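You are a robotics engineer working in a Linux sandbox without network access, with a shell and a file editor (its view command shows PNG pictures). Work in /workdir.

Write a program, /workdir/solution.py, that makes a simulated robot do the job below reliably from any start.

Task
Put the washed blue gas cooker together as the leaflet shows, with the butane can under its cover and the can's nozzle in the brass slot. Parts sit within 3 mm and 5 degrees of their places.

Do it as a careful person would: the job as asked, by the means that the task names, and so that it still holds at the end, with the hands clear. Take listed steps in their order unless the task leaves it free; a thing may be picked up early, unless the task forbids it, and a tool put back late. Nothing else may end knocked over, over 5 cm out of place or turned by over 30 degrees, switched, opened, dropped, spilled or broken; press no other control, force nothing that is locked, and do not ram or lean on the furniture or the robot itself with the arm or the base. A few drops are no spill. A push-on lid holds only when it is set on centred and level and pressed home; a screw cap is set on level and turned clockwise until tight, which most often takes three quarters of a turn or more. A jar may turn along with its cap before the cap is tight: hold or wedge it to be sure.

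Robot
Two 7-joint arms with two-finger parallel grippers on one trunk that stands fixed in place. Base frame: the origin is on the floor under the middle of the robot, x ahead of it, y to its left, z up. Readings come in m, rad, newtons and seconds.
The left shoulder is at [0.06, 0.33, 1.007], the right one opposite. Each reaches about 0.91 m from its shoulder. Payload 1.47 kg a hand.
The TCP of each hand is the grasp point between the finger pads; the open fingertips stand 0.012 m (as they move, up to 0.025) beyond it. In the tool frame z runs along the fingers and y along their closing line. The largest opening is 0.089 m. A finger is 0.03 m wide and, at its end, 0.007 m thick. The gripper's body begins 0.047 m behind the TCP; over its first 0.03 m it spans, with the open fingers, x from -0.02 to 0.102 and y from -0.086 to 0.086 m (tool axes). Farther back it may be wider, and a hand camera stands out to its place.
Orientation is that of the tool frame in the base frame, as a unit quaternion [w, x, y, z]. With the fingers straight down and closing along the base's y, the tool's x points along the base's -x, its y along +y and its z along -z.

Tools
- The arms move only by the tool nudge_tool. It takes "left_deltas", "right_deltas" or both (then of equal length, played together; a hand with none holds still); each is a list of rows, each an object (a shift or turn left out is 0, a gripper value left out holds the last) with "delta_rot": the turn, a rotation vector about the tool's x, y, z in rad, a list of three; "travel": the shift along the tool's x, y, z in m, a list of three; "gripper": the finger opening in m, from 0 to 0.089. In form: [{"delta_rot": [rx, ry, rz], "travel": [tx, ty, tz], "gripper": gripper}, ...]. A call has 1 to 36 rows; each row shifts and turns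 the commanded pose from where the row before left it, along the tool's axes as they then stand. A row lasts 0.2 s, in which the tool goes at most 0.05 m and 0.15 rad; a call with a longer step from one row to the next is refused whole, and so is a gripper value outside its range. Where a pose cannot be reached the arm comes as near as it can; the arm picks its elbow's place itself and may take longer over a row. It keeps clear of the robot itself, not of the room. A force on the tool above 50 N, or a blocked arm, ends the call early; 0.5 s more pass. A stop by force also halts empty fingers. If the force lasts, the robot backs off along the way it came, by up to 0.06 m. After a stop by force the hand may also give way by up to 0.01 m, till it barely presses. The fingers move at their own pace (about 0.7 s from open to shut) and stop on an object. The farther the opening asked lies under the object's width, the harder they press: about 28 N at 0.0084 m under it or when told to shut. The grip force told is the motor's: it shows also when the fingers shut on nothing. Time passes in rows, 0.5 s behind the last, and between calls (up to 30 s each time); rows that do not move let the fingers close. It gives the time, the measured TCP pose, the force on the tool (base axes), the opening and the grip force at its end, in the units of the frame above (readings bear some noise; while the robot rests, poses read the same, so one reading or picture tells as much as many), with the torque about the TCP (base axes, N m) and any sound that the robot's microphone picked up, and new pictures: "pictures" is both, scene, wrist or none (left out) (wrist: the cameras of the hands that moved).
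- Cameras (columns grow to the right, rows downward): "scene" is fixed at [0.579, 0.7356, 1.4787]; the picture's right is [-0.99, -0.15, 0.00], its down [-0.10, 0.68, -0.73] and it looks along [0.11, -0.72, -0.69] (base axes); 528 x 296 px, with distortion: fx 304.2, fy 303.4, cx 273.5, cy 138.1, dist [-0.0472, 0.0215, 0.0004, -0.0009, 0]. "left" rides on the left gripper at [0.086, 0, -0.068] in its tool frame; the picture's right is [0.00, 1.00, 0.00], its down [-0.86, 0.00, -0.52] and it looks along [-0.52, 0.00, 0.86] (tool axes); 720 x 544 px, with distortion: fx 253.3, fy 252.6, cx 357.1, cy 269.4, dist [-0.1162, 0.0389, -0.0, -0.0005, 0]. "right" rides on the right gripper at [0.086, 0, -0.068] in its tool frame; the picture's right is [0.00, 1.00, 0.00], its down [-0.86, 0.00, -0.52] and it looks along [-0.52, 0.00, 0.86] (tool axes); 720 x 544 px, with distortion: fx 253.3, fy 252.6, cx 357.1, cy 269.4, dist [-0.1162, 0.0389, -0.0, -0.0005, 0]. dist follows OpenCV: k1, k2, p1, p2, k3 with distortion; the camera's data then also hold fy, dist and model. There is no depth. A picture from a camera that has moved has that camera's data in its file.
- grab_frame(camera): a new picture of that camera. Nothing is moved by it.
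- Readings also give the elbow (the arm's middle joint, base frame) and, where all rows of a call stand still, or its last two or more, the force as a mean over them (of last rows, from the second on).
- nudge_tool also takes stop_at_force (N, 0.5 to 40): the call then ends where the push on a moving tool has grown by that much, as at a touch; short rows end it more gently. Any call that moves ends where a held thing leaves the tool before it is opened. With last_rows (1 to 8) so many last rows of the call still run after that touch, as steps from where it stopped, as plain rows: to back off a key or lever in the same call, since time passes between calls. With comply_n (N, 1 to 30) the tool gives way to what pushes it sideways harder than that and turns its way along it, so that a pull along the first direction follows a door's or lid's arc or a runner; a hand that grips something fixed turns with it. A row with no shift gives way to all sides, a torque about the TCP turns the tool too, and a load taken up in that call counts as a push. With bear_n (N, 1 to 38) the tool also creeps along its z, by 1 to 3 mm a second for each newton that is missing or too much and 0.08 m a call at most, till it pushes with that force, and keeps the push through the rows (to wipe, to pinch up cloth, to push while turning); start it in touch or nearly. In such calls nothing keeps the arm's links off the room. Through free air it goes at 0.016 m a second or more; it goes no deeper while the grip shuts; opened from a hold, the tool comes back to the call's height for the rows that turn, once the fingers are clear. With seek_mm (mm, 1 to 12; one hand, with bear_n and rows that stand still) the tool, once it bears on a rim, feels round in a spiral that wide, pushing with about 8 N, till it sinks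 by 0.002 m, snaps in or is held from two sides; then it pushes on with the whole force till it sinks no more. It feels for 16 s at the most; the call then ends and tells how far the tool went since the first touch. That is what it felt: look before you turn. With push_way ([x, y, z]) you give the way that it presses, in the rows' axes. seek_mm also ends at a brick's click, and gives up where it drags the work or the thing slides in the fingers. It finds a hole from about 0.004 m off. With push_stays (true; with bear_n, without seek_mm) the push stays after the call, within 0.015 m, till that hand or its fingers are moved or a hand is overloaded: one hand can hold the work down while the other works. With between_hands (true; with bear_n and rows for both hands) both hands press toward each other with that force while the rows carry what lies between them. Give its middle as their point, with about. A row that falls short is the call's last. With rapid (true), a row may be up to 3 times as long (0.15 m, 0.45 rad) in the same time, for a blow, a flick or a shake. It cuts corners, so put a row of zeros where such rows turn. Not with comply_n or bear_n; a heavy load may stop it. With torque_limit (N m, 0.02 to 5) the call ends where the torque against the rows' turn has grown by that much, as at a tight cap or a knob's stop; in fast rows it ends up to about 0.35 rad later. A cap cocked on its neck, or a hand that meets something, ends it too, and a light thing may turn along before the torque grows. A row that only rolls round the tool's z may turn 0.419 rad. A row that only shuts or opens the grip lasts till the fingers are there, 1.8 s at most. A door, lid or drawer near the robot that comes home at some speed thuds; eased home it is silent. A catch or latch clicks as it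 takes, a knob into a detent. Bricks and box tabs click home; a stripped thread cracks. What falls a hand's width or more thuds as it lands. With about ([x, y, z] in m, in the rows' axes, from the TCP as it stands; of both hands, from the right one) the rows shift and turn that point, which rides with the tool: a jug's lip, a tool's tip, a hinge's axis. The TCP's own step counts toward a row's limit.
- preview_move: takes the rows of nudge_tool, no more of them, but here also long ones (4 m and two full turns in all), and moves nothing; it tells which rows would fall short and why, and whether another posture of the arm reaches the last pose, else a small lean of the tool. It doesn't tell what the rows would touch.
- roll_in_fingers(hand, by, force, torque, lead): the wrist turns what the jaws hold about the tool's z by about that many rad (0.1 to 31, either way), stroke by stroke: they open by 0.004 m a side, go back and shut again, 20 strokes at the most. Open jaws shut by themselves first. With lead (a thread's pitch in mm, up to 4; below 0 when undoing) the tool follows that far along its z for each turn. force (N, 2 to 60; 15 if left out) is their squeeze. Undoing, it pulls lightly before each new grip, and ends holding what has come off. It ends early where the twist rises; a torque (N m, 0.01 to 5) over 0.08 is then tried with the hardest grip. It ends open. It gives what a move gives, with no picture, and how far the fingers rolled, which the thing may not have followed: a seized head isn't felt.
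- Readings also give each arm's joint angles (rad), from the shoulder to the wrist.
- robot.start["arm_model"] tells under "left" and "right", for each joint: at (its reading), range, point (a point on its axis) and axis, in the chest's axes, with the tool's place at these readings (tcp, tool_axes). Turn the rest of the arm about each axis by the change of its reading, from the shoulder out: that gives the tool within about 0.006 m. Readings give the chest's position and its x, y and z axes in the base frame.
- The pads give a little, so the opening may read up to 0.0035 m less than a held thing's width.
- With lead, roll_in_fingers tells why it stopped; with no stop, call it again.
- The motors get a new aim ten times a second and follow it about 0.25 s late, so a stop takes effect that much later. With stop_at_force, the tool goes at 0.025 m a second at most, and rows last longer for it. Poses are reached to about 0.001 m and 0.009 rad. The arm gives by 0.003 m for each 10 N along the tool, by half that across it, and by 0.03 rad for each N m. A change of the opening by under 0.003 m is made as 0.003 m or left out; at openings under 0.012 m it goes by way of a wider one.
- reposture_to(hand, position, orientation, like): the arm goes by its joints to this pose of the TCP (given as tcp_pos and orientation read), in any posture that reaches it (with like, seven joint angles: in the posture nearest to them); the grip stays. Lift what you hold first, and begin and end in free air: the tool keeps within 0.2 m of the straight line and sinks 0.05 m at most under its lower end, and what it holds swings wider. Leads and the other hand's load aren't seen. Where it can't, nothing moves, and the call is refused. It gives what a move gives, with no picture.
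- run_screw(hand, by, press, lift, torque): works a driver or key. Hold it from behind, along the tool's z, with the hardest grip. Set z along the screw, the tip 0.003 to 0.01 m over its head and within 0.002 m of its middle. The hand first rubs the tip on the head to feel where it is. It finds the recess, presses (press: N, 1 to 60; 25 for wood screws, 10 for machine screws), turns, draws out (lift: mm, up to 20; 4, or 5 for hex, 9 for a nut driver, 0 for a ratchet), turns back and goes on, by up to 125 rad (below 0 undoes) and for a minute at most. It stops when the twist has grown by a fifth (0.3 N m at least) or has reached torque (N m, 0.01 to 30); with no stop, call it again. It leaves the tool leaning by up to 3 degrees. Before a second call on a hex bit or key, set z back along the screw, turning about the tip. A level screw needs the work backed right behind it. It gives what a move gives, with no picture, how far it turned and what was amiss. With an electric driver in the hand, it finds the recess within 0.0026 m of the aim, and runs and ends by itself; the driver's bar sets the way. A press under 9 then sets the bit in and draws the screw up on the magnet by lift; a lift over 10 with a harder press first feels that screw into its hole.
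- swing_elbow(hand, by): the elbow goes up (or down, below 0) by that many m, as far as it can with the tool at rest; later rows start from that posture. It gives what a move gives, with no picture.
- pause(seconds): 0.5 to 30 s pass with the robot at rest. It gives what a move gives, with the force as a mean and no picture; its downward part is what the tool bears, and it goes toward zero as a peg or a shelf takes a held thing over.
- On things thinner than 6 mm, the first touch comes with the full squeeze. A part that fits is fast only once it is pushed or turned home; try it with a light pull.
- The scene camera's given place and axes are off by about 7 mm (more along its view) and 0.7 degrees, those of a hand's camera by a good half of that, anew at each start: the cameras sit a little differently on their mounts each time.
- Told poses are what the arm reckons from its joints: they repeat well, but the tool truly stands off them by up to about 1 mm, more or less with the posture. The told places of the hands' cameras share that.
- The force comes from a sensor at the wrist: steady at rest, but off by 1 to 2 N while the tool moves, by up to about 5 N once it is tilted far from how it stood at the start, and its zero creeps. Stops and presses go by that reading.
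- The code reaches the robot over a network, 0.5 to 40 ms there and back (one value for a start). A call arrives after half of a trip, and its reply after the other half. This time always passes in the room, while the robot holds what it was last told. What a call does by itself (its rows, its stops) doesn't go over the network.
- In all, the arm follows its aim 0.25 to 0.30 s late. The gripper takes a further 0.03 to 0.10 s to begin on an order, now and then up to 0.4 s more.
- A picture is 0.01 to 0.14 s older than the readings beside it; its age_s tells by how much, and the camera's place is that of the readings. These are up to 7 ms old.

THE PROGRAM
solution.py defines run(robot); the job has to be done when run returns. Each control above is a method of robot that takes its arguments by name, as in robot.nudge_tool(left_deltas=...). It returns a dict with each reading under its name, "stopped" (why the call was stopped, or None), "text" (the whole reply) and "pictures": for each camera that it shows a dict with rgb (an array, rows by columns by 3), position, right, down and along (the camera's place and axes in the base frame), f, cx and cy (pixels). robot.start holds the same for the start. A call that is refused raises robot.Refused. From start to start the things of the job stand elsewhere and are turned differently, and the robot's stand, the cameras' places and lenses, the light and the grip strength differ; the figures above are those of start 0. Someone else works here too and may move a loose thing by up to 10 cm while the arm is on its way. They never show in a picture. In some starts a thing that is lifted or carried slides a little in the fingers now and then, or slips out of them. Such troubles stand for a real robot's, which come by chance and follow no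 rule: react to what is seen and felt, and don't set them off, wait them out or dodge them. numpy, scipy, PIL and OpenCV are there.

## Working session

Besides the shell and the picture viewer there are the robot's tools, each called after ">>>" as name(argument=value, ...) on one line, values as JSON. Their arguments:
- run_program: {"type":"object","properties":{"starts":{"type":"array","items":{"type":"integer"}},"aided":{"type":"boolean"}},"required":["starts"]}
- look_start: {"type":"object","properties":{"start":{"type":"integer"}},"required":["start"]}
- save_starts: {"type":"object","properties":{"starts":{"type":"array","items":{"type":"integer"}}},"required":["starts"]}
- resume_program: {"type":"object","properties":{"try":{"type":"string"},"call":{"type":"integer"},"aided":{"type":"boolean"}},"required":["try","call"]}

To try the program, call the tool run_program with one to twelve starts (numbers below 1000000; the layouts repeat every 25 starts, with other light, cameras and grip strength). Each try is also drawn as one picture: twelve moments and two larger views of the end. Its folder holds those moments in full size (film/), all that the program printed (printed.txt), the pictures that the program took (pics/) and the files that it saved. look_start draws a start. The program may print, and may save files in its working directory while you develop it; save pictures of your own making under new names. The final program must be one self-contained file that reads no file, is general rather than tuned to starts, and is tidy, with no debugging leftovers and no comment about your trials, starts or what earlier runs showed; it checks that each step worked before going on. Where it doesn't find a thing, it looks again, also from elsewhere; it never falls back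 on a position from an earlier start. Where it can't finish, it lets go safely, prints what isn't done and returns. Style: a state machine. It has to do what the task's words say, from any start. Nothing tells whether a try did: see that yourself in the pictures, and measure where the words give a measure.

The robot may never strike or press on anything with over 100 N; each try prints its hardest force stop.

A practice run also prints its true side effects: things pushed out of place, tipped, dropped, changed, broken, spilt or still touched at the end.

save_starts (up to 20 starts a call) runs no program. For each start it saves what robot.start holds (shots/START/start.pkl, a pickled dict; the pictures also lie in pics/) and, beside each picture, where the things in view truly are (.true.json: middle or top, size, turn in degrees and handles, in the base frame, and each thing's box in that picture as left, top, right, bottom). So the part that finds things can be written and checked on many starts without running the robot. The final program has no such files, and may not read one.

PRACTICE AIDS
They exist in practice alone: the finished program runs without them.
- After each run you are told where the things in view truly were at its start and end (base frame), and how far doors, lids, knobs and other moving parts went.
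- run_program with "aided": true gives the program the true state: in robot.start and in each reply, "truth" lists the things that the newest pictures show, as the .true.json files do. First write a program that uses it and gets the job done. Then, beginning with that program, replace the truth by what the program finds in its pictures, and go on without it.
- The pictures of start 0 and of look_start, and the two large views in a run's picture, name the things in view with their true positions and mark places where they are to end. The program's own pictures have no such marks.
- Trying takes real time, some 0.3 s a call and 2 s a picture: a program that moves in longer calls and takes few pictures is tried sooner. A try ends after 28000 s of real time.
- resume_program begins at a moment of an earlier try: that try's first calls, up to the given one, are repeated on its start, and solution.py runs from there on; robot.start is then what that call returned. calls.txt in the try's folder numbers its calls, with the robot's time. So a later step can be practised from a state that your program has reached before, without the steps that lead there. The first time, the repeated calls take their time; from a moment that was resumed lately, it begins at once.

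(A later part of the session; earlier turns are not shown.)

```bash
cd /workdir && cat src/i_job.py
```

```text
# ------------------------------------------------------------------------------------- the state machine

SEARCH_ORDER = (BODY, COVER, CAN, PAN, SUPPORT, RING, CAP, CUP)
MOST_STEPS, MOST_GRASPS, MOST_SEARCHES = 600, 12, 3
MOST_INSERTIONS, MOST_LOCATINGS, MOST_SETBACKS = 4, 4, 4    # in one hold of a part
ABOVE_ALL = 0.23


class State(enum.Enum):
    """Each state is carried out by the method of Job that bears its name, and that returns the next state."""
    SURVEY, SEARCH, PLAN, APPROACH, GRASP, DRAG, LIFT, HAND_OVER, CARRY, LOCATE = range(10)
    ALIGN, INSERT, RELEASE, INSPECT, PUT_ASIDE, RECOVER, REVIEW, GIVE_UP, END = range(10, 19)


class Job:
    def __init__(self, robot):
        self.arms = {hand: Arm(robot, hand) for hand in ("left", "right")}
        self.planner = Planner({hand: Chain(robot.start, hand) for hand in self.arms})
        self.world = World()
        self.task = None      # the transfer in hand
        self.held = None      # the pose of the held part in the tool's frame
        self.turn = None      # in which of its like turns the held part is to be put down
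        self.origin = None    # where the held part was taken from
        self.missing = {}     # the things that are lost, and the points where they were last seen
        self.shunned = collections.defaultdict(list)
        self.grasps, self.searches, self.doubts = (collections.Counter() for _ in range(3))
        self.insertions = self.locatings = self.setbacks = 0

    def run(self):
        state, steps = State.SURVEY, 0
        while state is not State.END:
            steps += 1
            if steps > MOST_STEPS or self.setbacks > 2 * MOST_SETBACKS:
                state = State.GIVE_UP
            try:
                state = self.carry_out(state)
            except Exception as setback:    # whatever went wrong, the hands have to be freed and the scene looked at
                print(f"Setback in {state.name}: {setback}.")
                self.setbacks += 1
                if isinstance(setback, Slip):
                    self.lose_part()
                elif self.task:
                    self.shunned[self.part].append(self.task.pick)
                state = State.END if state is State.GIVE_UP else State.RECOVER

    def carry_out(self, state):
        return getattr(self, state.name.lower())()

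    # ---- moving

    @property
    def arm(self):
        return self.arms[self.task.hand]

    @property
    def part(self):
        return self.task.part

    @property
    def deck(self):
        return apply(self.world.poses[BODY], Z * DECK * MM)

    @property
    def target(self):
        """The pose in which the held part is to end."""
        return (self.world.seat(self.part) if self.task.spot is None else self.task.spot) @ self.turn

    def load(self, arm):
        """Points all over what the arm holds, in its tool's frame."""
        return part_balls(self.part, self.held) if self.holds(arm) else np.zeros((1, 4))

    def holds(self, arm):
        return self.held is not None and arm is self.arm

    def tool_at(self, height, aside=0.0):
        """The tool's pose that has the held part at a height over its target."""
        return shifted(self.target @ inverse(self.held), Z * height + aside)

    def still_over_target(self, height):
        distance, angle = gap(self.arm.pose, self.tool_at(height))
        return distance < 8 * MM and angle < 8 * DEG

    def hop(self, arm, goal):
        q, strain = self.planner.chains[arm.hand].postures([goal])
        return np.isfinite(strain[0]) and arm.reposture(goal, q[0])

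    def travel(self, arm, goal, beside=()):
        """Takes a hand and its load to the goal, over all that is in the way.
        The other arm makes room first, unless it is among the obstacles given with beside."""
        for other in self.arms.values():
            if other is not arm and goal is not arm.parking and not beside and gap(other.pose, other.parking)[0] > 0.03:
                self.travel(other, other.parking)
        load, step = self.load(arm), LOADED_STEP if self.holds(arm) else FREE_STEP
        spheres = np.vstack([hand_balls(round(arm.opening, 3)), load])
        routes = functools.partial(self.planner.routes, arm.hand, arm.joints, arm.aim, goal, spheres,
                                   [*self.world.obstacles(), *beside])
        for legs in itertools.islice(routes(), 3):
            if arm.can_follow(sum(legs, [])):
                for leg in legs:
                    stopped = max(gap(arm.aim, leg[-1])) > 2 * MM and arm.follow(leg, step)
                    if stopped:
                        raise Setback(stopped)
                return
        high = self.world.table + ABOVE_ALL + np.linalg.norm(load[:, :3], axis=1).max()
        for up, across, _ in itertools.islice(routes(high), 1):
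            arm.move(up[0], step)
            if self.hop(arm, across[-1]):
                return arm.move(goal, step)
        raise NoWay("there is no clear way")

    def withdraw(self, arm, height):
        """Raises the hand, an empty one along its pads; at the end of its reach it comes in toward the shoulder."""
        closing = arm.aim[:3, 1] * (self.held is None)
        top = shifted(arm.aim, unit(Z - closing * closing[2]) * height)
        if arm.follow([top], NEAR_STEP, stop_at_force=10):
            inward = unit((self.planner.chains[arm.hand].shoulder - top[:3, 3]) * [1, 1, 0])
            arm.follow([shifted(top, inward * 0.3 * (top - arm.pose)[2, 3])], NEAR_STEP, stop_at_force=15)

    def close_on(self, arm, grip):
        """Shuts the fingers, and tells whether they have stopped on something of the right width."""
        arm.set_fingers(0)
        return -5 * MM < arm.opening - grip.width < 3.5 * MM

    def lower(self, aside):
        """Lowers the held part till it bears on something.  Returns its height over the target."""
        self.arm.follow([self.tool_at(-9 * MM, aside)], TOUCH_STEP, stop_at_force=self.part.push)
        return (self.arm.pose - self.tool_at(0))[2, 3]

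    # ---- looking

    def look(self, arm):
        """A picture from a hand.  If that holds a part, the picture also tells how the part sits in it."""
        view = arm.look()
        if self.holds(arm):
            fit = fit_held(self.part, self.held, self.world, view)
            if arm.opening < max(self.task.grip.width - 8 * MM, 1.5 * MM) and fit.merit < 0.5:
                raise Slip(f"the {self.part.name} is not in the hand")
            if fit.merit > (0.45 if fit.dazzled else 0.25):
                self.held = inverse(view.tool) @ fit.pose
            view.add_screen(self.part.shape, view.tool @ self.held)
        return view

    def look_at(self, point, distance, count):
        """Pictures of a point from different sides, taken by the loaded hand if there is one."""
        arms = list(self.arms.values()) if self.held is None else [self.arm]
        hands, views = {arm.hand: 25 * arm.glare for arm in arms}, []
        for hand, tool in self.planner.viewpoints(self.world, hands, self.load(arms[0]), point, distance):
            with contextlib.suppress(NoWay):
                self.travel(self.arms[hand], tool)
                views.append(self.look(self.arms[hand]))
            if len(views) == count:
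                break
        return views

    def verify(self, thing, views, spans=(4, 2)):
        """The thing's fit right where it is thought to be."""
        return fit_pose(self.world.shape(thing), self.world.poses[thing], views, self.world.others(thing), spans, SNUG)

    def note(self, thing, fit):
        """Takes a new sighting into the world, or counts the thing as lost.  Returns how far it has moved."""
        old = self.world.poses.get(thing)
        if fit is None:
            if old is not None:
                self.missing[thing] = apply(old, thing.shape.middle)
                self.world = self.world if thing is BODY else self.world.without(thing)
            return np.inf
        self.missing.pop(thing, None)
        self.world = self.world.with_part(thing, fit.pose)
        strayed = np.inf if old is None else gap(old, fit.pose)[0]
        if thing is BODY and strayed > 6 * MM:
            self.world.stance = fit.pose
        return strayed

    def track(self, thing, views):
        return self.note(thing, refind(thing, self.world, views))

    def cooker_in_doubt(self, view):
        """Measures the cooker in a picture of the loaded hand.  True if it may not be where it was."""
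        fit = fit_cooker(self.world, [view])
        if fit.score > 0.45 and gap(fit.pose, self.world.poses[BODY])[0] < 3.5 * MM:
            self.note(BODY, fit)
            return False
        return self.locatings < MOST_LOCATINGS

    def refresh(self, views, but=None):
        """Finds anew each loose thing that the views show not to be where it was.  True if there was one."""
        changed = False
        for thing in SEARCH_ORDER:
            if thing is not but and thing in self.world.poses and thing not in self.world.seated:
                fit = self.verify(thing, views)
                if fit.seen > 40 and fit.score < 0.25 and not fit.dazzled:
                    changed |= self.track(thing, views) > 5 * MM
        return changed

    def lose_part(self):
        if self.held is not None:
            x, y, _ = apply(self.arm.pose @ self.held, self.part.shape.middle)
            self.missing[self.part] = np.array([x, y, self.world.ground(np.array([x, y])) + 0.01])
            self.held = None

    def seating_error(self, part, views):
        """The part's fit on the cooker, and its miss as a share of what is allowed."""
        seat, others = self.world.seat(part), self.world.others(part)
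        T = self.world.poses.get(part, seat)
        level = min(seat @ part.turns, key=lambda turned: gap(turned, T)[1])
        free = max((fit_pose(part.shape, shifted(level, Z * h * MM), views, others, slack=[5 * MM] * 3 + [0.1] * 3)
                    for h in (0, 5, 12)), key=lambda fit: fit.merit)
        fit = fit_pose(part.shape, level, views, others, slack=ON_THE_FLAT, axes=self.world.poses[BODY][:3, :3])
        fit = fit if fit.score > free.score - 0.08 else free
        distance = np.linalg.norm(apply(fit.pose, part.shape.middle) - apply(seat, part.shape.middle))
        angle = angle_between(fit.pose[:3, 2], seat[:3, 2]) if part.round else gap(fit.pose, level)[1]
        return fit, max(distance / (2.8 * MM), angle / (4 * DEG)) if fit.sure else np.inf

    def accept(self, part, views, least_score=0.5):
        """Counts the part as seated if the views bear that out."""
        fit, error = self.seating_error(part, views)
        seated = error < 1 and fit.score > least_score
        if seated:
            self.note(part, fit)
            self.world.set_seated([*self.world.seated, part])
            print(f"The {part.name} is in place.")
        return fit, seated

    # ---- states

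    def survey(self):
        """Looks over the table with both hands, and finds the board, the cooker and its parts."""
        views, wider = [], 0.06 * self.searches[BOARD]
        self.searches[BOARD] += 1
        self.hop(self.arms["right"], self.arms["right"].parking)
        for arm in self.arms.values():
            mine = []
            for y, azimuth, lean in ((0.36, 10, 15), (0.02, -60, 10), (0.16, 50, 20)):
                point = np.array([0.62, arm.side * y, WORKTOP])
                self.hop(arm, gaze(point, 0.33 + wider, (180 + arm.side * azimuth) * DEG, lean * DEG))
                mine.append(self.look(arm))
            self.hop(arm, arm.parking)
            align_lens(arm.lens, mine)
            views += mine
        board = find_board(views)
        if board is None:
            return State.SURVEY if self.searches[BOARD] < MOST_SEARCHES else State.GIVE_UP
        self.world.poses[BOARD], self.missing = board, dict.fromkeys(SEARCH_ORDER, board[:3, 3])
        for thing in SEARCH_ORDER:
            self.note(thing, find(thing, self.world, views))
            if thing in (BODY, SEARCH_ORDER[-1]):
                calibrate(self.world, views)
        self.world.stance = self.world.poses.get(BODY)
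        return State.PLAN

    def search(self):
        """Looks for a lost thing: first round where it was last seen, then all along the board."""
        thing = min(self.missing, key=lambda thing: (self.searches[thing], SEARCH_ORDER.index(thing)))
        self.searches[thing] += 1
        board, views = self.world.poses[BOARD], []
        sweep = [apply(board, (x, y, 0)) for x in (0, -0.14) for y in (0.38, 0.13, -0.13, -0.38)]
        rounds = [([self.missing[thing]], 0.2 + 0.04 * self.searches[thing], 3), (sweep[:4], 0.28, 2), (sweep[4:], 0.3, 1)]
        for points, distance, count in rounds:
            for point in points:
                views += self.look_at(point, distance, count)
            self.refresh(views, but=thing)
            if self.grasps[thing] and thing is not BODY and self.accept(thing, views)[1]:
                break
            fits = [find(thing, self.world, views, toppled) for toppled in (False, True)[:1 + (thing is not BODY)]]
            if any(fits):
                self.note(thing, max(filter(None, fits), key=lambda fit: fit.merit))
                break
        else:
            if self.grasps[thing] and thing is not BODY:
                self.accept(thing, views, least_score=0.4)
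        if thing not in self.missing:
            self.searches[thing] = 0
        return State.PLAN if self.held is None else State.CARRY

    def plan(self):
        """Chooses what to move next, and how."""
        world, planner = self.world, self.planner
        left = [part for part in PARTS if part not in world.seated]
        if not left:
            return State.REVIEW
        part, needed = left[0], {BODY, left[0]} & set(self.missing)
        if any(self.searches[thing] >= MOST_SEARCHES for thing in needed) or self.grasps[part] >= MOST_GRASPS:
            return State.GIVE_UP
        if needed or any(not self.searches[thing] for thing in self.missing):
            return State.SEARCH
        self.task = None
        if CUP in left and self.grasps[BODY] < 3:
            beyond = [later for later in left if planner.seat_cost(world, later) > 3.5]
            self.task = beyond and (planner.drag(world, beyond, 1.2) or planner.drag(world, beyond, 2.5))
        if not self.task:
            grasps = planner.grasps(world, part, self.shunned[part])
            self.task = (planner.transfer(world, grasps) or planner.relay(world, part, grasps)
                         or planner.turn_over(world, part, self.shunned[part]))
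        if self.task:
            return State.APPROACH
        self.doubts[part] += 1
        self.note(part, None)
        return State.SEARCH if self.doubts[part] < MOST_SEARCHES else State.GIVE_UP

    def approach(self):
        """Brings the hand before the part and looks whether all is still as it was."""
        arm, part, pick = self.arm, self.part, self.task.pick
        self.travel(arm, pick @ pose(-STANDOFF * Z))
        views = [self.look(arm)]
        strayed = 0 if self.verify(part, views).dazzled else self.track(part, views)
        if self.refresh(views, but=part) or strayed > 6 * MM:
            return State.PLAN
        tools = self.world.poses[part] @ part.turns @ self.task.grip.tool
        self.task = self.task._replace(pick=min(tools, key=lambda tool: gap(tool, pick)[1]))
        return State.GRASP if gap(self.task.pick, pick)[1] < 10 * DEG else State.PLAN

    def grasp(self):
        """Feels its way in, looks that the part is between the fingers, and shuts them."""
        arm, part, grip, pick = self.arm, self.part, self.task.grip, self.task.pick
        self.grasps[part] += 1
        arm.set_fingers(grip.wide)
        if not arm.follow([pick @ pose(-Z * d) for d in (STANDOFF - 5 * MM, 25 * MM)], NEAR_STEP, stop_at_force=5):
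            arm.follow([pick], 0.003, stop_at_force=5)
        there = self.verify(part, [self.look(arm)], (8, 4, 2))
        if there.dazzled or there.score > 0.3 and gap(there.pose, self.world.poses[part])[0] < 6 * MM:
            if gap(arm.pose, pick)[0] < 3 * MM and self.close_on(arm, grip):
                if part is BODY:
                    return State.DRAG
                self.origin = self.world.poses.pop(part)
                self.held = inverse(arm.pose) @ self.origin
                self.insertions = self.locatings = self.setbacks = 0
                return State.LIFT
            self.shunned[part].append(pick)
            arm.set_fingers(grip.wide)
        arm.follow([pick @ pose(-STANDOFF * Z)], NEAR_STEP, stop_at_force=10)
        arm.set_fingers(WIDE_OPEN)
        self.track(part, [self.look(arm)])
        return State.PLAN

    def drag(self):
        """Slides the cooker nearer by its post."""
        arm, body, start = self.arm, self.world.poses[BODY], self.arm.aim
        arm.follow([shifted(start, (self.task.spot - body)[:3, 3] * [1, 1, 0])], NEAR_STEP, stop_at_force=25)
        self.world = self.world.with_part(BODY, shifted(body, (arm.pose - start)[:3, 3] * [1, 1, 0]))
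        arm.set_fingers(self.task.grip.loose)
        self.withdraw(arm, 0.08)
        arm.set_fingers(WIDE_OPEN)
        self.track(BODY, [self.look(arm)])
        return State.PLAN

    def lift(self):
        arm = self.arm
        arm.move(shifted(arm.aim, Z * 0.04), NEAR_STEP, stop_at_force=15)
        self.look(arm)
        return State.CARRY

    def hand_over(self):
        """Passes the part to the other hand, which takes it from its right side."""
        giver, part = self.arm, self.part
        meeting = self.planner.meeting(self.world, self.task, self.held)
        if not meeting:
            return State.PUT_ASIDE
        offer, task = meeting
        taker, held = self.arms[task.hand], self.held
        self.travel(giver, offer)
        self.look(giver)
        if max(np.divide(gap(held, self.held), (5 * MM, 8 * DEG))) > 1:
            return State.HAND_OVER
        hand = whole_hand(round(giver.opening, 3))
        self.travel(taker, task.pick @ pose(-STANDOFF * Z), [Obstacle(hand, giver.pose, 0, 0)])
        T = giver.pose @ self.held
        fit = fit_pose(part.shape, T, [self.look(taker)], [(hand, giver.pose)], slack=SNUG)
        T = fit.pose if fit.sure else T
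        pick = min(T @ part.turns @ task.grip.tool, key=lambda tool: gap(tool, task.pick)[1])
        taker.set_fingers(task.grip.wide)
        stopped = taker.follow([pick @ pose(-Z * (STANDOFF - 5 * MM)), pick], 0.003, stop_at_force=4)
        if stopped or not self.close_on(taker, task.grip):
            raise Setback(f"the {part.name} was not taken over")
        loose, self.task, self.held = self.task.grip.loose, task, inverse(taker.pose) @ T
        giver.set_fingers(loose)
        giver.move(giver.aim @ pose(-STANDOFF * Z), NEAR_STEP)
        giver.set_fingers(WIDE_OPEN)
        self.travel(giver, giver.parking, [Obstacle(whole_hand(round(taker.opening, 3)), taker.pose, 0, 0),
                                           Obstacle(part.shape, T, 0, 0)])
        self.look(taker)
        return State.CARRY

    def carry(self):
        """Takes the part high over its target, and looks whether the cooker is still there."""
        arm, part, task = self.arm, self.part, self.task
        if task.hand_over:
            return State.HAND_OVER
        if task.spot is None and BODY in self.missing:
            return State.SEARCH if self.searches[BODY] < MOST_SEARCHES else State.PUT_ASIDE
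        tools, cost = (a[0] for a in self.planner.places(self.world, task.hand, part, [task.grip], task.spot, self.held))
        if cost.min() > task.cost + 4:
            return State.PUT_ASIDE
        self.turn = part.turns[np.argmin(cost + [0.1 * gap(tool, arm.pose)[1] for tool in tools])]
        self.travel(arm, self.tool_at(part.entry + OVERLOOK))
        view = self.look(arm)
        if task.spot is None and self.cooker_in_doubt(view):
            return State.LOCATE
        return State.ALIGN if self.still_over_target(part.entry + OVERLOOK) else State.CARRY

    def locate(self):
        """Finds the cooker anew from farther off, where the held part hides less of it."""
        self.locatings += 1
        self.track(BODY, self.look_at(self.deck, 0.25, 2))
        return State.CARRY

    def align(self):
        """Close over the seat, measures the part and the cooker in one picture."""
        arm, part = self.arm, self.part
        if self.task.spot is None:
            arm.follow([self.tool_at(part.entry + HOVER)], NEAR_STEP, stop_at_force=5)
            if self.cooker_in_doubt(self.look(arm)):
                return State.LOCATE
            if not self.still_over_target(part.entry + HOVER):
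                self.insertions += 1
                return State.CARRY if self.insertions < MOST_INSERTIONS else State.PUT_ASIDE
        return State.INSERT

    def insert(self):
        """Lowers the part, feeling round for the way in where it catches.  The depth tells whether it is in."""
        arm, part, seating = self.arm, self.part, self.task.spot is None
        self.insertions += 1
        arm.follow([self.tool_at(part.entry + 4 * MM if seating else 10 * MM)], NEAR_STEP, stop_at_force=5)
        arm.rest()
        unloaded, height = arm.force, self.lower(0.0)
        for probe in range(8 if seating else 0):
            if height < part.caught * (0.6 if probe < 2 else 1):
                break
            arm.rest()
            here, push = (arm.pose - self.tool_at(height))[:3, 3], (arm.force - unloaded) * [1, 1, 0]
            if np.linalg.norm(push) > 0.7:
                aside = here + unit(push) * 0.8 * MM
            else:
                aside = rot(Z * 2.4 * (probe + 8 * self.insertions)) @ X * math.sqrt(probe * self.insertions) * 0.75 * MM
            arm.follow([self.tool_at(height + 1.5 * MM, here), self.tool_at(height + 1.5 * MM, aside)], TOUCH_STEP, stop_at_force=6)
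            height = self.lower(aside)
        if -8 * MM < height < part.caught if seating else height < 8 * MM:
            return State.RELEASE
        self.withdraw(arm, max(part.entry + HOVER - height, 5 * MM))
        if not seating or self.insertions >= MOST_INSERTIONS:
            return State.PUT_ASIDE
        return State.LOCATE if self.insertions % 2 else State.ALIGN

    def release(self):
        arm, part = self.arm, self.part
        self.world.poses[part], self.held = self.target, None
        arm.set_fingers(self.task.grip.loose)
        self.withdraw(arm, part.entry + OVERLOOK)
        arm.set_fingers(WIDE_OPEN)
        return State.INSPECT

    def inspect(self):
        """Checks that the part lies as it should, from more sides if the first look leaves a doubt."""
        part, views = self.part, [self.look(self.arm)]
        if self.task.spot is not None:
            self.track(part, views)
            return State.PLAN
        for again in (False, True):
            if again:
                views += self.look_at(apply(self.world.seat(part), part.shape.middle), 0.17, 2)
            self.track(BODY, views)
            fit, seated = self.accept(part, views)
            if seated:
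                return State.PLAN
        self.note(part, fit if fit.merit > 0.45 else None)
        return State.PLAN

    def put_aside(self):
        """Finds a free spot for a part that cannot be seated as it is held."""
        task = self.task
        self.shunned[self.part].append(task.pick)
        spots = sorted(free_spots(self.world, self.part), key=lambda spot: gap(spot, self.origin)[0])
        for spot in [*spots[:60], self.origin]:
            if task.spot is None or gap(spot, task.spot)[0] > 0.03:
                cost = self.planner.places(self.world, task.hand, self.part, [task.grip], spot, self.held)[1].min()
                if cost < 3:
                    self.task = task._replace(cost=cost, spot=spot, hand_over=False)
                    return State.CARRY
        return State.GIVE_UP

    def recover(self):
        """After a setback: frees the hands, and looks at how things stand now."""
        for arm in self.arms.values():
            if gap(arm.pose, arm.parking)[0] > 0.03 and not self.holds(arm):
                arm.set_fingers(min(arm.opening + 0.012, WIDE_OPEN))
                arm.follow([arm.aim @ pose(-0.04 * Z)], NEAR_STEP, stop_at_force=10)
                arm.set_fingers(WIDE_OPEN)
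                self.refresh([self.look(arm)])
        if self.held is None:
            return State.PLAN if BOARD in self.world.poses else State.SURVEY
        self.withdraw(self.arm, 0.02)
        self.look(self.arm)
        return State.CARRY if self.setbacks % MOST_SETBACKS else State.PUT_ASIDE

    def review(self):
        """Looks the finished cooker over and clears the hands."""
        views = self.look_at(self.deck, 0.24, 2)
        self.track(BODY, views)
        for part in (SUPPORT, CAP, COVER):
            fit, error = self.seating_error(part, views)
            if error > 1.6:
                self.world.set_seated(other for other in self.world.seated if other is not part)
                self.note(part, None)
                return State.PLAN
        for arm in self.arms.values():
            self.travel(arm, arm.parking)
        print("The cooker is put together.")
        return State.END

    def give_up(self):
        """Sets down what is held, clears the hands and tells what is not done."""
        print("Not done:", ", ".join(part.name for part in PARTS if part not in self.world.seated) or "the last check")
        if self.held is not None:
            arm = self.arm
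            drop = lowest(self.part, arm.pose @ self.held) - self.world.table
            self.held = None
            arm.follow([shifted(arm.aim, -Z * drop)], 0.003, stop_at_force=4)
            arm.set_fingers(self.task.grip.loose)
            self.withdraw(arm, 0.1)
        return State.END


def run(robot):
    Job(robot).run()
```

```bash
cd /workdir && cat src/c_shapes.py src/d_models.py
```

```text
# ------------------------------------------------------------------------------------------------ shapes
# A shape gives the distance of points from its surface, and samples along its edges.  A sample is one row:
# a point on the core of a rounded edge, the edge's direction, the normals of its two faces, its radius,
# its colour, and whether it shows also where both faces are seen.  Shapes are written down in millimetres.

ANY, BLUE, BRASS, BLACK, SILVER, GREEN, YELLOW = range(7)
POINT, ALONG, FACE_A, FACE_B, RADIUS, COLOUR, CREASE = slice(0, 3), slice(3, 6), slice(6, 9), slice(9, 12), 12, 13, 14


def samples(points, along, face_a, face_b, radius, colour, crease):
    rows = np.empty((len(points), 15))
    rows[:, POINT], rows[:, ALONG], rows[:, FACE_A], rows[:, FACE_B] = points, along, face_a, face_b
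    rows[:, RADIUS:] = radius, colour, crease
    return rows


def spread(start, end, pitch):
    count = max(1, int(round(np.linalg.norm(np.subtract(end, start)) / pitch)))
    return start + np.subtract(end, start) * ((np.arange(count) + 0.5) / count)[:, None]


class Box:
    """A box with rounded edges.  It shows no edges when its pitch is None."""

    def __init__(self, xs, ys, zs, colour=ANY, radius=0.0, pitch=None, crease=False, frame=None):
        low, high = np.array([xs, ys, zs], float).T * MM
        self.frame = (np.eye(4) if frame is None else frame) @ pose((low + high) / 2)
        self.half, self.radius, self.colour = np.abs(high - low) / 2, radius * MM, colour
        self.corners = apply(self.frame, np.array(list(itertools.product((-1, 1), repeat=3))) * self.half)
        rows = [np.empty((0, 15))]
        core, R = self.half - self.radius, self.frame[:3, :3]
        for k, sa, sb in itertools.product(range(3) if pitch else (), (-1, 1), (-1, 1)):
            a, b = np.eye(3)[(k + 1) % 3] * sa, np.eye(3)[(k + 2) % 3] * sb
            reach = np.eye(3)[k] * max(core[k] - MM, 0)
            points = apply(self.frame, spread(core * (a + b) - reach, core * (a + b) + reach, pitch * MM))
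            rows.append(samples(points, R[:, k], R @ a, R @ b, self.radius, colour, crease))
        self.edges = np.vstack(rows)

    def distance(self, points):
        q = np.abs((points - self.frame[:3, 3]) @ self.frame[:3, :3]) - self.half + self.radius
        outside = np.maximum(q, 0)
        return np.sqrt(np.einsum("ij,ij->i", outside, outside)) + np.minimum(q.max(1), 0) - self.radius


class Lathe:
    """A solid of revolution about z.  Its profile runs anticlockwise through (r, z[, radius[, crease]])."""

    CELL = 0.5 * MM

    def __init__(self, profile, colour, pitch=3.0, centre=(0, 0)):
        table = np.array([(*row, 0, 0)[:4] for row in profile], float) * [MM, MM, MM, 1]
        self.outline, self.colour, self.centre = table[:, :2], colour, np.array([*centre, 0.0]) * MM
        sides = np.roll(self.outline, -1, 0) - self.outline
        normals = unit(sides[:, ::-1] * [1, -1])
        rows = []
        for (r, z, radius, crease), before, after, side in zip(table, np.roll(normals, 1, 0), normals, sides):
            convex = before[0] * after[1] - before[1] * after[0] > 1e-6
            if r > 0 and (convex or crease):
                core = np.array([r, z]) - radius * (before + after) / (1 + before @ after)
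                count = int(np.clip(2 * math.pi * r / (pitch * MM), 12, 120))
                a = (np.arange(count) + 0.5) * 2 * math.pi / count
                out = np.c_[np.cos(a), np.sin(a), 0 * a]
                rows.append(samples(self.centre + out * core[0] + Z * core[1], np.cross(Z, out),
                                    out * before[0] + Z * before[1], out * after[0] + Z * after[1],
                                    radius, colour, crease))
            if after[0] > 0.999 and side[1] > 4 * MM:
                points = self.centre + spread(Z * (z + MM), Z * (z + side[1] - MM), pitch * MM)
                rows += [samples(points, Z * sign, 0, 0, r, colour, 0) for sign in (-1, 1)]
        self.edges = np.vstack(rows)
        r, low, high = self.outline[:, 0].max(), self.outline[:, 1].min(), self.outline[:, 1].max()
        self.corners = self.centre + np.array(list(itertools.product((-r, r), (-r, r), (low, high))))
        self.origin = np.array([0, low - 0.02])
        self.table = None

    def tabulate(self):
        outline = self.outline
        if outline[:, 0].min() <= 0:
            outline = np.where(outline <= [0, -np.inf], [-1, 0] + outline * [0, 1], outline)
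        contour = (outline / MM).astype(np.float32)
        rs, zs = (np.arange(a, b + 0.02, self.CELL) / MM for a, b in zip(self.origin, self.outline.max(0)))
        return np.array([[-cv2.pointPolygonTest(contour, (r, z), True) * MM for z in zs] for r in rs])

    def distance(self, points):
        if self.table is None:
            self.table = self.tabulate()
        p = points - self.centre
        cell = (np.stack([np.hypot(p[:, 0], p[:, 1]), p[:, 2]]) - self.origin[:, None]) / self.CELL
        inside = np.clip(cell, 0, np.array(self.table.shape)[:, None] - 1)
        near = ndimage.map_coordinates(self.table, inside, order=1)
        beyond = np.hypot(*(cell - inside)) * self.CELL
        return np.where(beyond > 0, np.hypot(near, beyond), near)


class Placed:
    """A solid moved to another pose."""

    def __init__(self, solid, T):
        self.solid, self.back, self.corners, self.edges = solid, inverse(T), apply(T, solid.corners), solid.edges.copy()
        self.edges[:, POINT] = apply(T, solid.edges[:, POINT])
        for direction in (ALONG, FACE_A, FACE_B):
            self.edges[:, direction] = solid.edges[:, direction] @ T[:3, :3].T

    def distance(self, points):
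        return self.solid.distance(apply(self.back, points))


class Shape:
    """Boxes and lathes joined into one rigid thing.  Its skin is a cloud of points on its edges and round sides."""

    def __init__(self, solids):
        self.solids = solids
        corners = np.vstack([s.corners for s in solids])
        self.low, self.high = corners.min(0), corners.max(0)
        self.middle, self.reach = (self.low + self.high) / 2, np.linalg.norm(self.high - self.low) / 2
        edges = []
        for solid in solids:
            rows = solid.edges
            surface = rows[:, POINT] + unit(rows[:, FACE_A] + rows[:, FACE_B]) * rows[:, RADIUS, None]
            for other in solids:
                if other is not solid and len(rows):
                    free = other.distance(surface) > 0.3 * MM
                    rows, surface = rows[free], surface[free]
            edges.append(rows)
        self.edges = rows = np.vstack(edges)
        outward = unit(rows[:, FACE_A] + rows[:, FACE_B])
        rims, rods = outward.any(1), rows[~outward.any(1)][::6]
        spokes = unit(np.cross(rods[:, ALONG], (0.6, 0.7, 0.1))) * rods[:, RADIUS, None]
        round_sides = [rods[:, POINT] + spokes * math.cos(a) + np.cross(rods[:, ALONG], spokes) * math.sin(a)
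                       for a in np.arange(12) * 30 * DEG]
        self.skin = np.vstack([(rows[:, POINT] + outward * rows[:, RADIUS, None])[rims], *round_sides])

    def distance(self, points):
        return np.min([solid.distance(points) for solid in self.solids], 0)

    def hides(self, points, eye):
        """Which points the shape hides from the eye; all in the shape's own frame."""
        ray = eye - points
        length = np.linalg.norm(ray, axis=1)
        ray /= length[:, None]
        hidden = np.zeros(len(points), bool)
        inverse_ray = 1 / np.where(np.abs(ray) < 1e-9, 1e-9, ray)
        for solid in self.solids:
            ends = (np.array([solid.corners.min(0), solid.corners.max(0)])[:, None] - points) * inverse_ray
            t, leave = np.maximum(ends.min(0).max(1), 1.5 * MM), np.minimum(ends.max(0).min(1), length)
            live = np.flatnonzero((t < leave) & ~hidden)
            for _ in range(30):
                if not len(live):
                    break
                d = solid.distance(points[live] + ray[live] * t[live, None])
                hidden[live[d < -0.15 * MM]] = True
                t[live] += np.maximum(d, 0.9 * MM)
                live = live[~hidden[live] & (t[live] < leave[live])]
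        return hidden


def visible_edges(rows, eye):
    """The samples that show from the eye: their rows, surface points, outward normals, and which are outlines."""
    along = rows[:, ALONG]
    sight = eye - rows[:, POINT]
    sight -= along * (sight * along).sum(1, keepdims=True)
    span = np.linalg.norm(sight, axis=1)
    sight /= span[:, None]
    radius = rows[:, RADIUS]
    lean = np.minimum(radius / span, 0.99)
    a, b = ((rows[:, face] * sight).sum(1) - lean for face in (FACE_A, FACE_B))
    middle = rows[:, FACE_A] + rows[:, FACE_B]
    rod = ~middle.any(1)
    out = np.cross(along, sight)
    out *= np.where(rod | ((out * middle).sum(1) >= 0), 1, -1)[:, None]
    outline = rod | (a * b < 0)
    crease = ~outline & (a > 0) & (rows[:, CREASE] > 0)
    normal = np.where(outline[:, None], out * np.sqrt(1 - lean ** 2)[:, None] + sight * lean[:, None], unit(middle))
    keep = outline | crease
    return rows[keep], (rows[:, POINT] + normal * radius[:, None])[keep], out[keep], outline[keep]

# ---------------------------------------------------------------------------------------------- the hand

WIDE_OPEN = 0.0889
FINGER_TIP, PAD_HALF = 11.3 * MM, 15 * MM
NOMINAL_MOUNT = pose([0.0866, 0, -0.068], np.array([[0, 1, 0], [-0.8557, 0, -0.5175], [-0.5175, 0, 0.8557]]).T)


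def finger_reach(opening):
    """How much farther the fingers stand out than when wide open: they swing on links."""
    return math.sqrt(0.055 ** 2 - (0.035465 - (WIDE_OPEN - opening) / 2) ** 2) - 0.042039


@functools.lru_cache(maxsize=64)
def hand_shape(opening):
    """The hand as its own camera sees it."""
    w, out = opening / 2 / MM, finger_reach(opening) / MM
    solids = [Box((-27, 27), (-54, 54), (-150, -46), radius=6)]
    for s in (-1, 1):
        solids += [Box((-15.1, 15.1), (s * (w + 0.1), s * (w + 7.8)), (out - 27, out + 11.1), BLACK, 1.2, 1.5),
                   Box((-9.7, 9.7), (s * (w + 3), s * (w + 12.9)), (out - 36, out - 1.1), BLACK, 0.8, 3),
                   Box((-17, 17), (s * (w + 1), s * (w + 20)), (out - 50, out - 26)),
                   Box((-10, 10), (s * (w + 10), s * (w + 42)), (out - 70, out - 33)),
                   Box((-17, 17), (s * min(12, w + 2), s * (w + 20)), (-70, out - 40))]
    return Shape(solids)


def whole_hand(opening):
    """The hand with its camera and wrist, for the other hand to keep off."""
    return Shape(hand_shape(opening).solids + [Box((-65, 105), (-25, 25), (-125, -60)), Box((-48, 48), (-48, 48), (-290, -120))])


def balls(xs, ys, zs, radius):
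    return np.array([(*p, radius) for p in itertools.product(xs, ys, zs)], float) * MM


@functools.lru_cache(maxsize=64)
def hand_balls(opening):
    """Balls (x, y, z, radius) that fill the hand with its camera and wrist."""
    w, out = opening / 2 / MM, finger_reach(opening) / MM
    knuckle_y, knuckle_z = np.interp(w, (0, 28, 44.5), (46, 69, 78)), np.interp(w, (0, 28, 44.5), (-48, -55, -69))
    rows = [balls((-13, 13), np.linspace(-40, 40, 7), (-59,), 12),
            balls((-14, 14), (-34, 0, 34), (-80, -105, -130), 21), balls((0,), (0,), (-160, -200, -240), 48),
            balls((-50,), (-12, 12), (-92, -110), 13), balls((55, 72), (0,), (-100,), 12),
            balls((78,), (-9, 9), (-78,), 8), balls((90,), (-9, 9), (-68, -88), 8), balls((98,), (-9, 9), (-77,), 8)]
    for s in (-1, 1):
        rows += [balls(np.linspace(-14, 14, 8), (s * (w + 1), s * (w + 6.5)), out + np.array([10.5, 6, 0, -8, -17, -25]), 1),
                 balls((-6.5, 0, 6.5), (s * (w + 10),), out + np.array([-2, -8, -15, -22]), 2.8),
                 balls((-9, 0, 9), (s * (w + 11),), (out - 33,), 7.5), balls((0,), (s * (w + 25),), (out - 47,), 9),
                 balls((0,), (s * knuckle_y,), (knuckle_z,), 9)]
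    return np.vstack(rows)


class Grip:
    """A way to hold a part: the tool's pose in the part's frame, and the finger openings that go with it.

    The pads close along the y axis of base, on a band that stands along its z axis.  The tool leans about the
    closing line, camera up for a positive lean, and the pads' lowest corner is at the height low."""

    def __init__(self, base, width, low, lean, wide, loose, cost=0.0):
        self.width, self.wide, self.loose = width * MM, wide * MM, loose * MM
        self.cost = cost + (lean / 50) ** 2
        R = rot(Y * lean * DEG) @ FINGERS_DOWN
        side = 1 if lean >= 0 else -1
        corner = np.array([side * PAD_HALF * (1 - abs(lean) / 45), 0, low * MM])
        tip = corner + side * PAD_HALF * R[:, 0]
        self.tool = base @ pose(tip - (FINGER_TIP + finger_reach(self.width)) * R[:, 2], R)


# ------------------------------------------------------------------------------- the cooker and its parts
# The body's frame lies under the middle of its box: x points to the can's bay, -y to the front with the knob.
# A part's frame lies under its middle as it stands upright.

POST_X, DECK, BAY_X, BAY_FLOOR = -42.3, 66.2, 87.8, 26.7


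def at(x=0.0, y=0.0, z=0.0, turn=0.0):
    return pose(np.array([x, y, z]) * MM, rot(Z * turn * DEG))


class Thing:
    """Something to find in pictures.  Its colour shows in a blob of some radius round a point of it."""

    def __init__(self, name, shape, colour, blob_at, blob_radius, symmetry):
        self.name, self.shape, self.colour = name, shape, colour
        self.blob_at, self.blob_radius = np.array(blob_at) * MM, blob_radius * MM
        self.round = symmetry is None
        self.period = 2 * math.pi / (symmetry or 24)
        self.turns = np.array([turn_z(k * self.period) for k in range(symmetry or 24)])


class Part(Thing):
    """A loose part.  It first meets the cooker at entry over its seat, stands a push of that many newtons on the
    way in, and may be let go from caught downward.  Its back grips take it when it lies on its back."""

    def __init__(self, *look, seat, entry, caught, push, grips, back_grips=()):
        super().__init__(*look)
        self.seat, self.entry, self.caught, self.push = seat, entry * MM, caught * MM, push
        self.grips, self.back_grips = ([grip for grip in some if self.fits(grip)] for some in (grips, back_grips))

    def fits(self, grip):
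        spheres = hand_balls(grip.wide)
        return (self.shape.distance(apply(grip.tool, spheres[:, :3])) - spheres[:, 3]).min() > MM


def body_shape():
    solids = [Box((-129.7, 45.8), (-94.6, 94.6), (5.6, DECK), BLUE, 3.7, 6),
              Box((-125, 129.7), (-94.6, 94.6), (5.6, BAY_FLOOR), BLUE, 3.7, 6),
              Lathe([(7.6, 60), (12, 60), (12, 80.5), (9.5, 83), (7.6, 83, 0, 1)], SILVER, 2.5, (POST_X, 0)),
              Box((BAY_X - 10, BAY_X + 10), (-78.8, -62.4), (18, 53.2), ANY, 0.5, 3),
              Box((BAY_X - 34.2, BAY_X + 34.2), (65.3, 78.5), (18, 67.1), SILVER, 3, 4),
              Box((0, 32), (-114, -94), (18, 52))]
    for s in (-1, 1):
        solids.append(Box((BAY_X + s * 4.6, BAY_X + s * 34), (-78.8, -62.4), (18, 70.7), ANY, 3, 4))
        solids += [Box((x - 5, x + 5), (s * 70, s * 80), (0, 8), BLACK, 0, 12) for x in (-110, 110)]
        solids += [Box((BAY_X + s * 28, BAY_X + s * 32), (y - 3, y + 3), (18, 50), BLACK, 0, 4) for y in (-30.2, 44.9)]
    return Shape(solids)


def support_shape():
    solids = [Lathe([(61.7, 0), (65, 0), (65, 12.6, 0.5), (61.7, 12.6, 0.5)], BLACK, 4)]
    for k in range(4):
        frame = at(turn=45 + 90 * k)
        solids += [Box((54.5, 62.8), (-2.3, 2.3), (0, 44.5), BLACK, 0.7, 4, frame=frame),
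                   Box((33.4, 77.6), (-2.2, 2.2), (42.5, 57), BLACK, 0.7, 4, frame=frame)]
    return Shape(solids)


def overturned(height):
    return pose(Z * height * MM, rot(X * math.pi))


def disc_grips(width, low, base=np.eye(4)):
    return [Grip(base, width, low, lean, wide, width + 14, cost)
            for lean in (-15, 0, 15, 30, 45, 60) for wide, cost in ((width + 26, 0), (width + 12, 0.5))]


BOARD_THICKNESS = 12 * MM
BOARD = Thing("board", Shape([Box((-160, 160), (-440, 440), (-12, 0), YELLOW, 0.5, 12)]), YELLOW, (0, 0, 0), 150, 2)
BODY = Part("cooker body", body_shape(), BLUE, (POST_X, 0, 60), 90, 1, seat=at(), entry=0, caught=0, push=0,
            grips=[Grip(at(POST_X, turn=turn), 24, DECK + 6, lean, 60, 50)
                   for turn in range(0, 360, 15) for lean in (0, 20, 40)])
FEET = np.array([(x, y, 0) for x in (-110, 110) for y in (-75, 75)]) * MM
LYING = pose(rotation=np.array([Z, -Y, X]).T)

PAN = Part("drip pan", Shape([Lathe([(12.7, 0), (69.8, 0, 1), (70.8, 16, 0.8), (68, 16, 0.8), (66.9, 3.1, 0, 1),
                                     (12.7, 3.1)], SILVER, 4)]), SILVER, (0, 0, 6), 70, None,
           seat=at(POST_X, 0, DECK), entry=17, caught=10, push=4,
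           grips=[Grip(at(y=s * 68.2), 4, 5, lean, 26, 18) for s in (-1, 1) for lean in (0, 15, 30)])
CUP = Part("silver cup", Shape([Lathe([(12.2, 0), (17.7, 0, 0.5), (17.7, 13.4), (26, 13.4, 0.5), (26, 24, 1, 1),
                                       (19.8, 24, 1, 1), (19.8, 16.9), (12.2, 16.9, 0, 1)], SILVER, 2.5)]),
           SILVER, (0, 0, 14), 26, None,
           seat=at(POST_X, 0, DECK + 3), entry=14, caught=8, push=7,
           grips=disc_grips(52, 6), back_grips=disc_grips(52, 3, overturned(24)))
RING = Part("brass ring", Shape([Lathe([(14.1, 0), (18.7, 0, 0.5), (18.7, 6.4), (27, 6.4, 0.3), (27, 15.7),
                                        (25.7, 17, 0, 1), (15.3, 17, 0, 1), (14.1, 15.8)], BRASS, 2.5)]),
            BRASS, (0, 0, 12), 27, None,
            seat=at(POST_X, 0, DECK + 3 + 17.6), entry=6.5, caught=3.5, push=3.5,
            grips=disc_grips(54, 3.5), back_grips=disc_grips(54, 3, overturned(17)))
CAP = Part("black cap", Shape([Lathe([(0, 0), (12.5, 0), (12.5, 7.2), (28, 7.2), (28, 11.7), (25.7, 14, 0, 1),
                                      (0, 14)], BLACK, 2.5)]),
           BLACK, (0, 0, 11), 28, None,
           seat=at(POST_X, 0, DECK + 3 + 17.6 + 9.8), entry=7.2, caught=4.2, push=3.5,
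           grips=disc_grips(56, 3.5), back_grips=disc_grips(56, 2.3, overturned(14)))
SUPPORT = Part("pan support", support_shape(), BLACK, (0, 0, 10), 70, 4,
               seat=at(POST_X, 0, DECK + 3), entry=13, caught=7, push=4,
               grips=[Grip(at(turn=45) @ at(x=54, turn=turn), 4.5, 36, lean, 30, 22)
                      for turn in (0, 180) for lean in (-15, 0, 15, 30, 45, 60)],
               back_grips=[Grip(overturned(57) @ at(x=63.3, turn=turn), 3.3, 43, lean, 28, 22)
                           for turn in (90, 270) for lean in (0, 30, 60)])
CAN = Part("butane can", Shape([Lathe([(0, 0), (28, 0, 2), (28, 36.4, 0, 1), (28, 99.7, 0, 1), (28, 104), (23.9, 113.8),
                                       (15.1, 119.5), (16.1, 119.5), (16.1, 124.4, 0.5, 1), (2.7, 124.4), (2.7, 137),
                                       (0, 137)], ANY, 3)]), GREEN, (0, 0, 68), 28, None,
           seat=at(BAY_X, 63.7, 57.5, -90) @ LYING, entry=40, caught=6, push=5,
           grips=[Grip(at(z=z) @ LYING @ at(turn=turn), 56, -11, lean, 86, 58, abs(z - 62) / 20)
                  for z in (62, 72) for turn in (0, 180) for lean in range(-60, 61, 15)])
COVER = Part("can cover", Shape([Box((-37.8, 37.8), (-81.8, 81.8), (0, 68), BLUE, 0.3, 5, True),
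                                 Box((-6.7, 6.7), (-24.8, 24.8), (64, 84), BLACK, 2.9, 3)]), BLUE, (0, 0, 62), 38, 2,
             seat=at(BAY_X, 0, BAY_FLOOR), entry=60, caught=8, push=3.5,
             grips=[Grip(at(turn=turn), width, 70, lean, width + 30, width + 16, cost)
                    for turn, width, cost in ((90, 13.4, 0), (0, 49.6, 1.2)) for lean in range(-45, 61, 15)])
PARTS = (PAN, CUP, RING, CAP, SUPPORT, CAN, COVER)

# The table under the board, and the room behind the board where the leaflet leans; both in the board's frame.
TABLE = Shape([Box((-230, 800), (-900, 900), (-80, -12))])
LEAFLET = Shape([Box((0, 60), (-340, 340), (0, 335), frame=at(180, 0, -12) @ pose(rotation=rot(Y * 35 * DEG)))])
```

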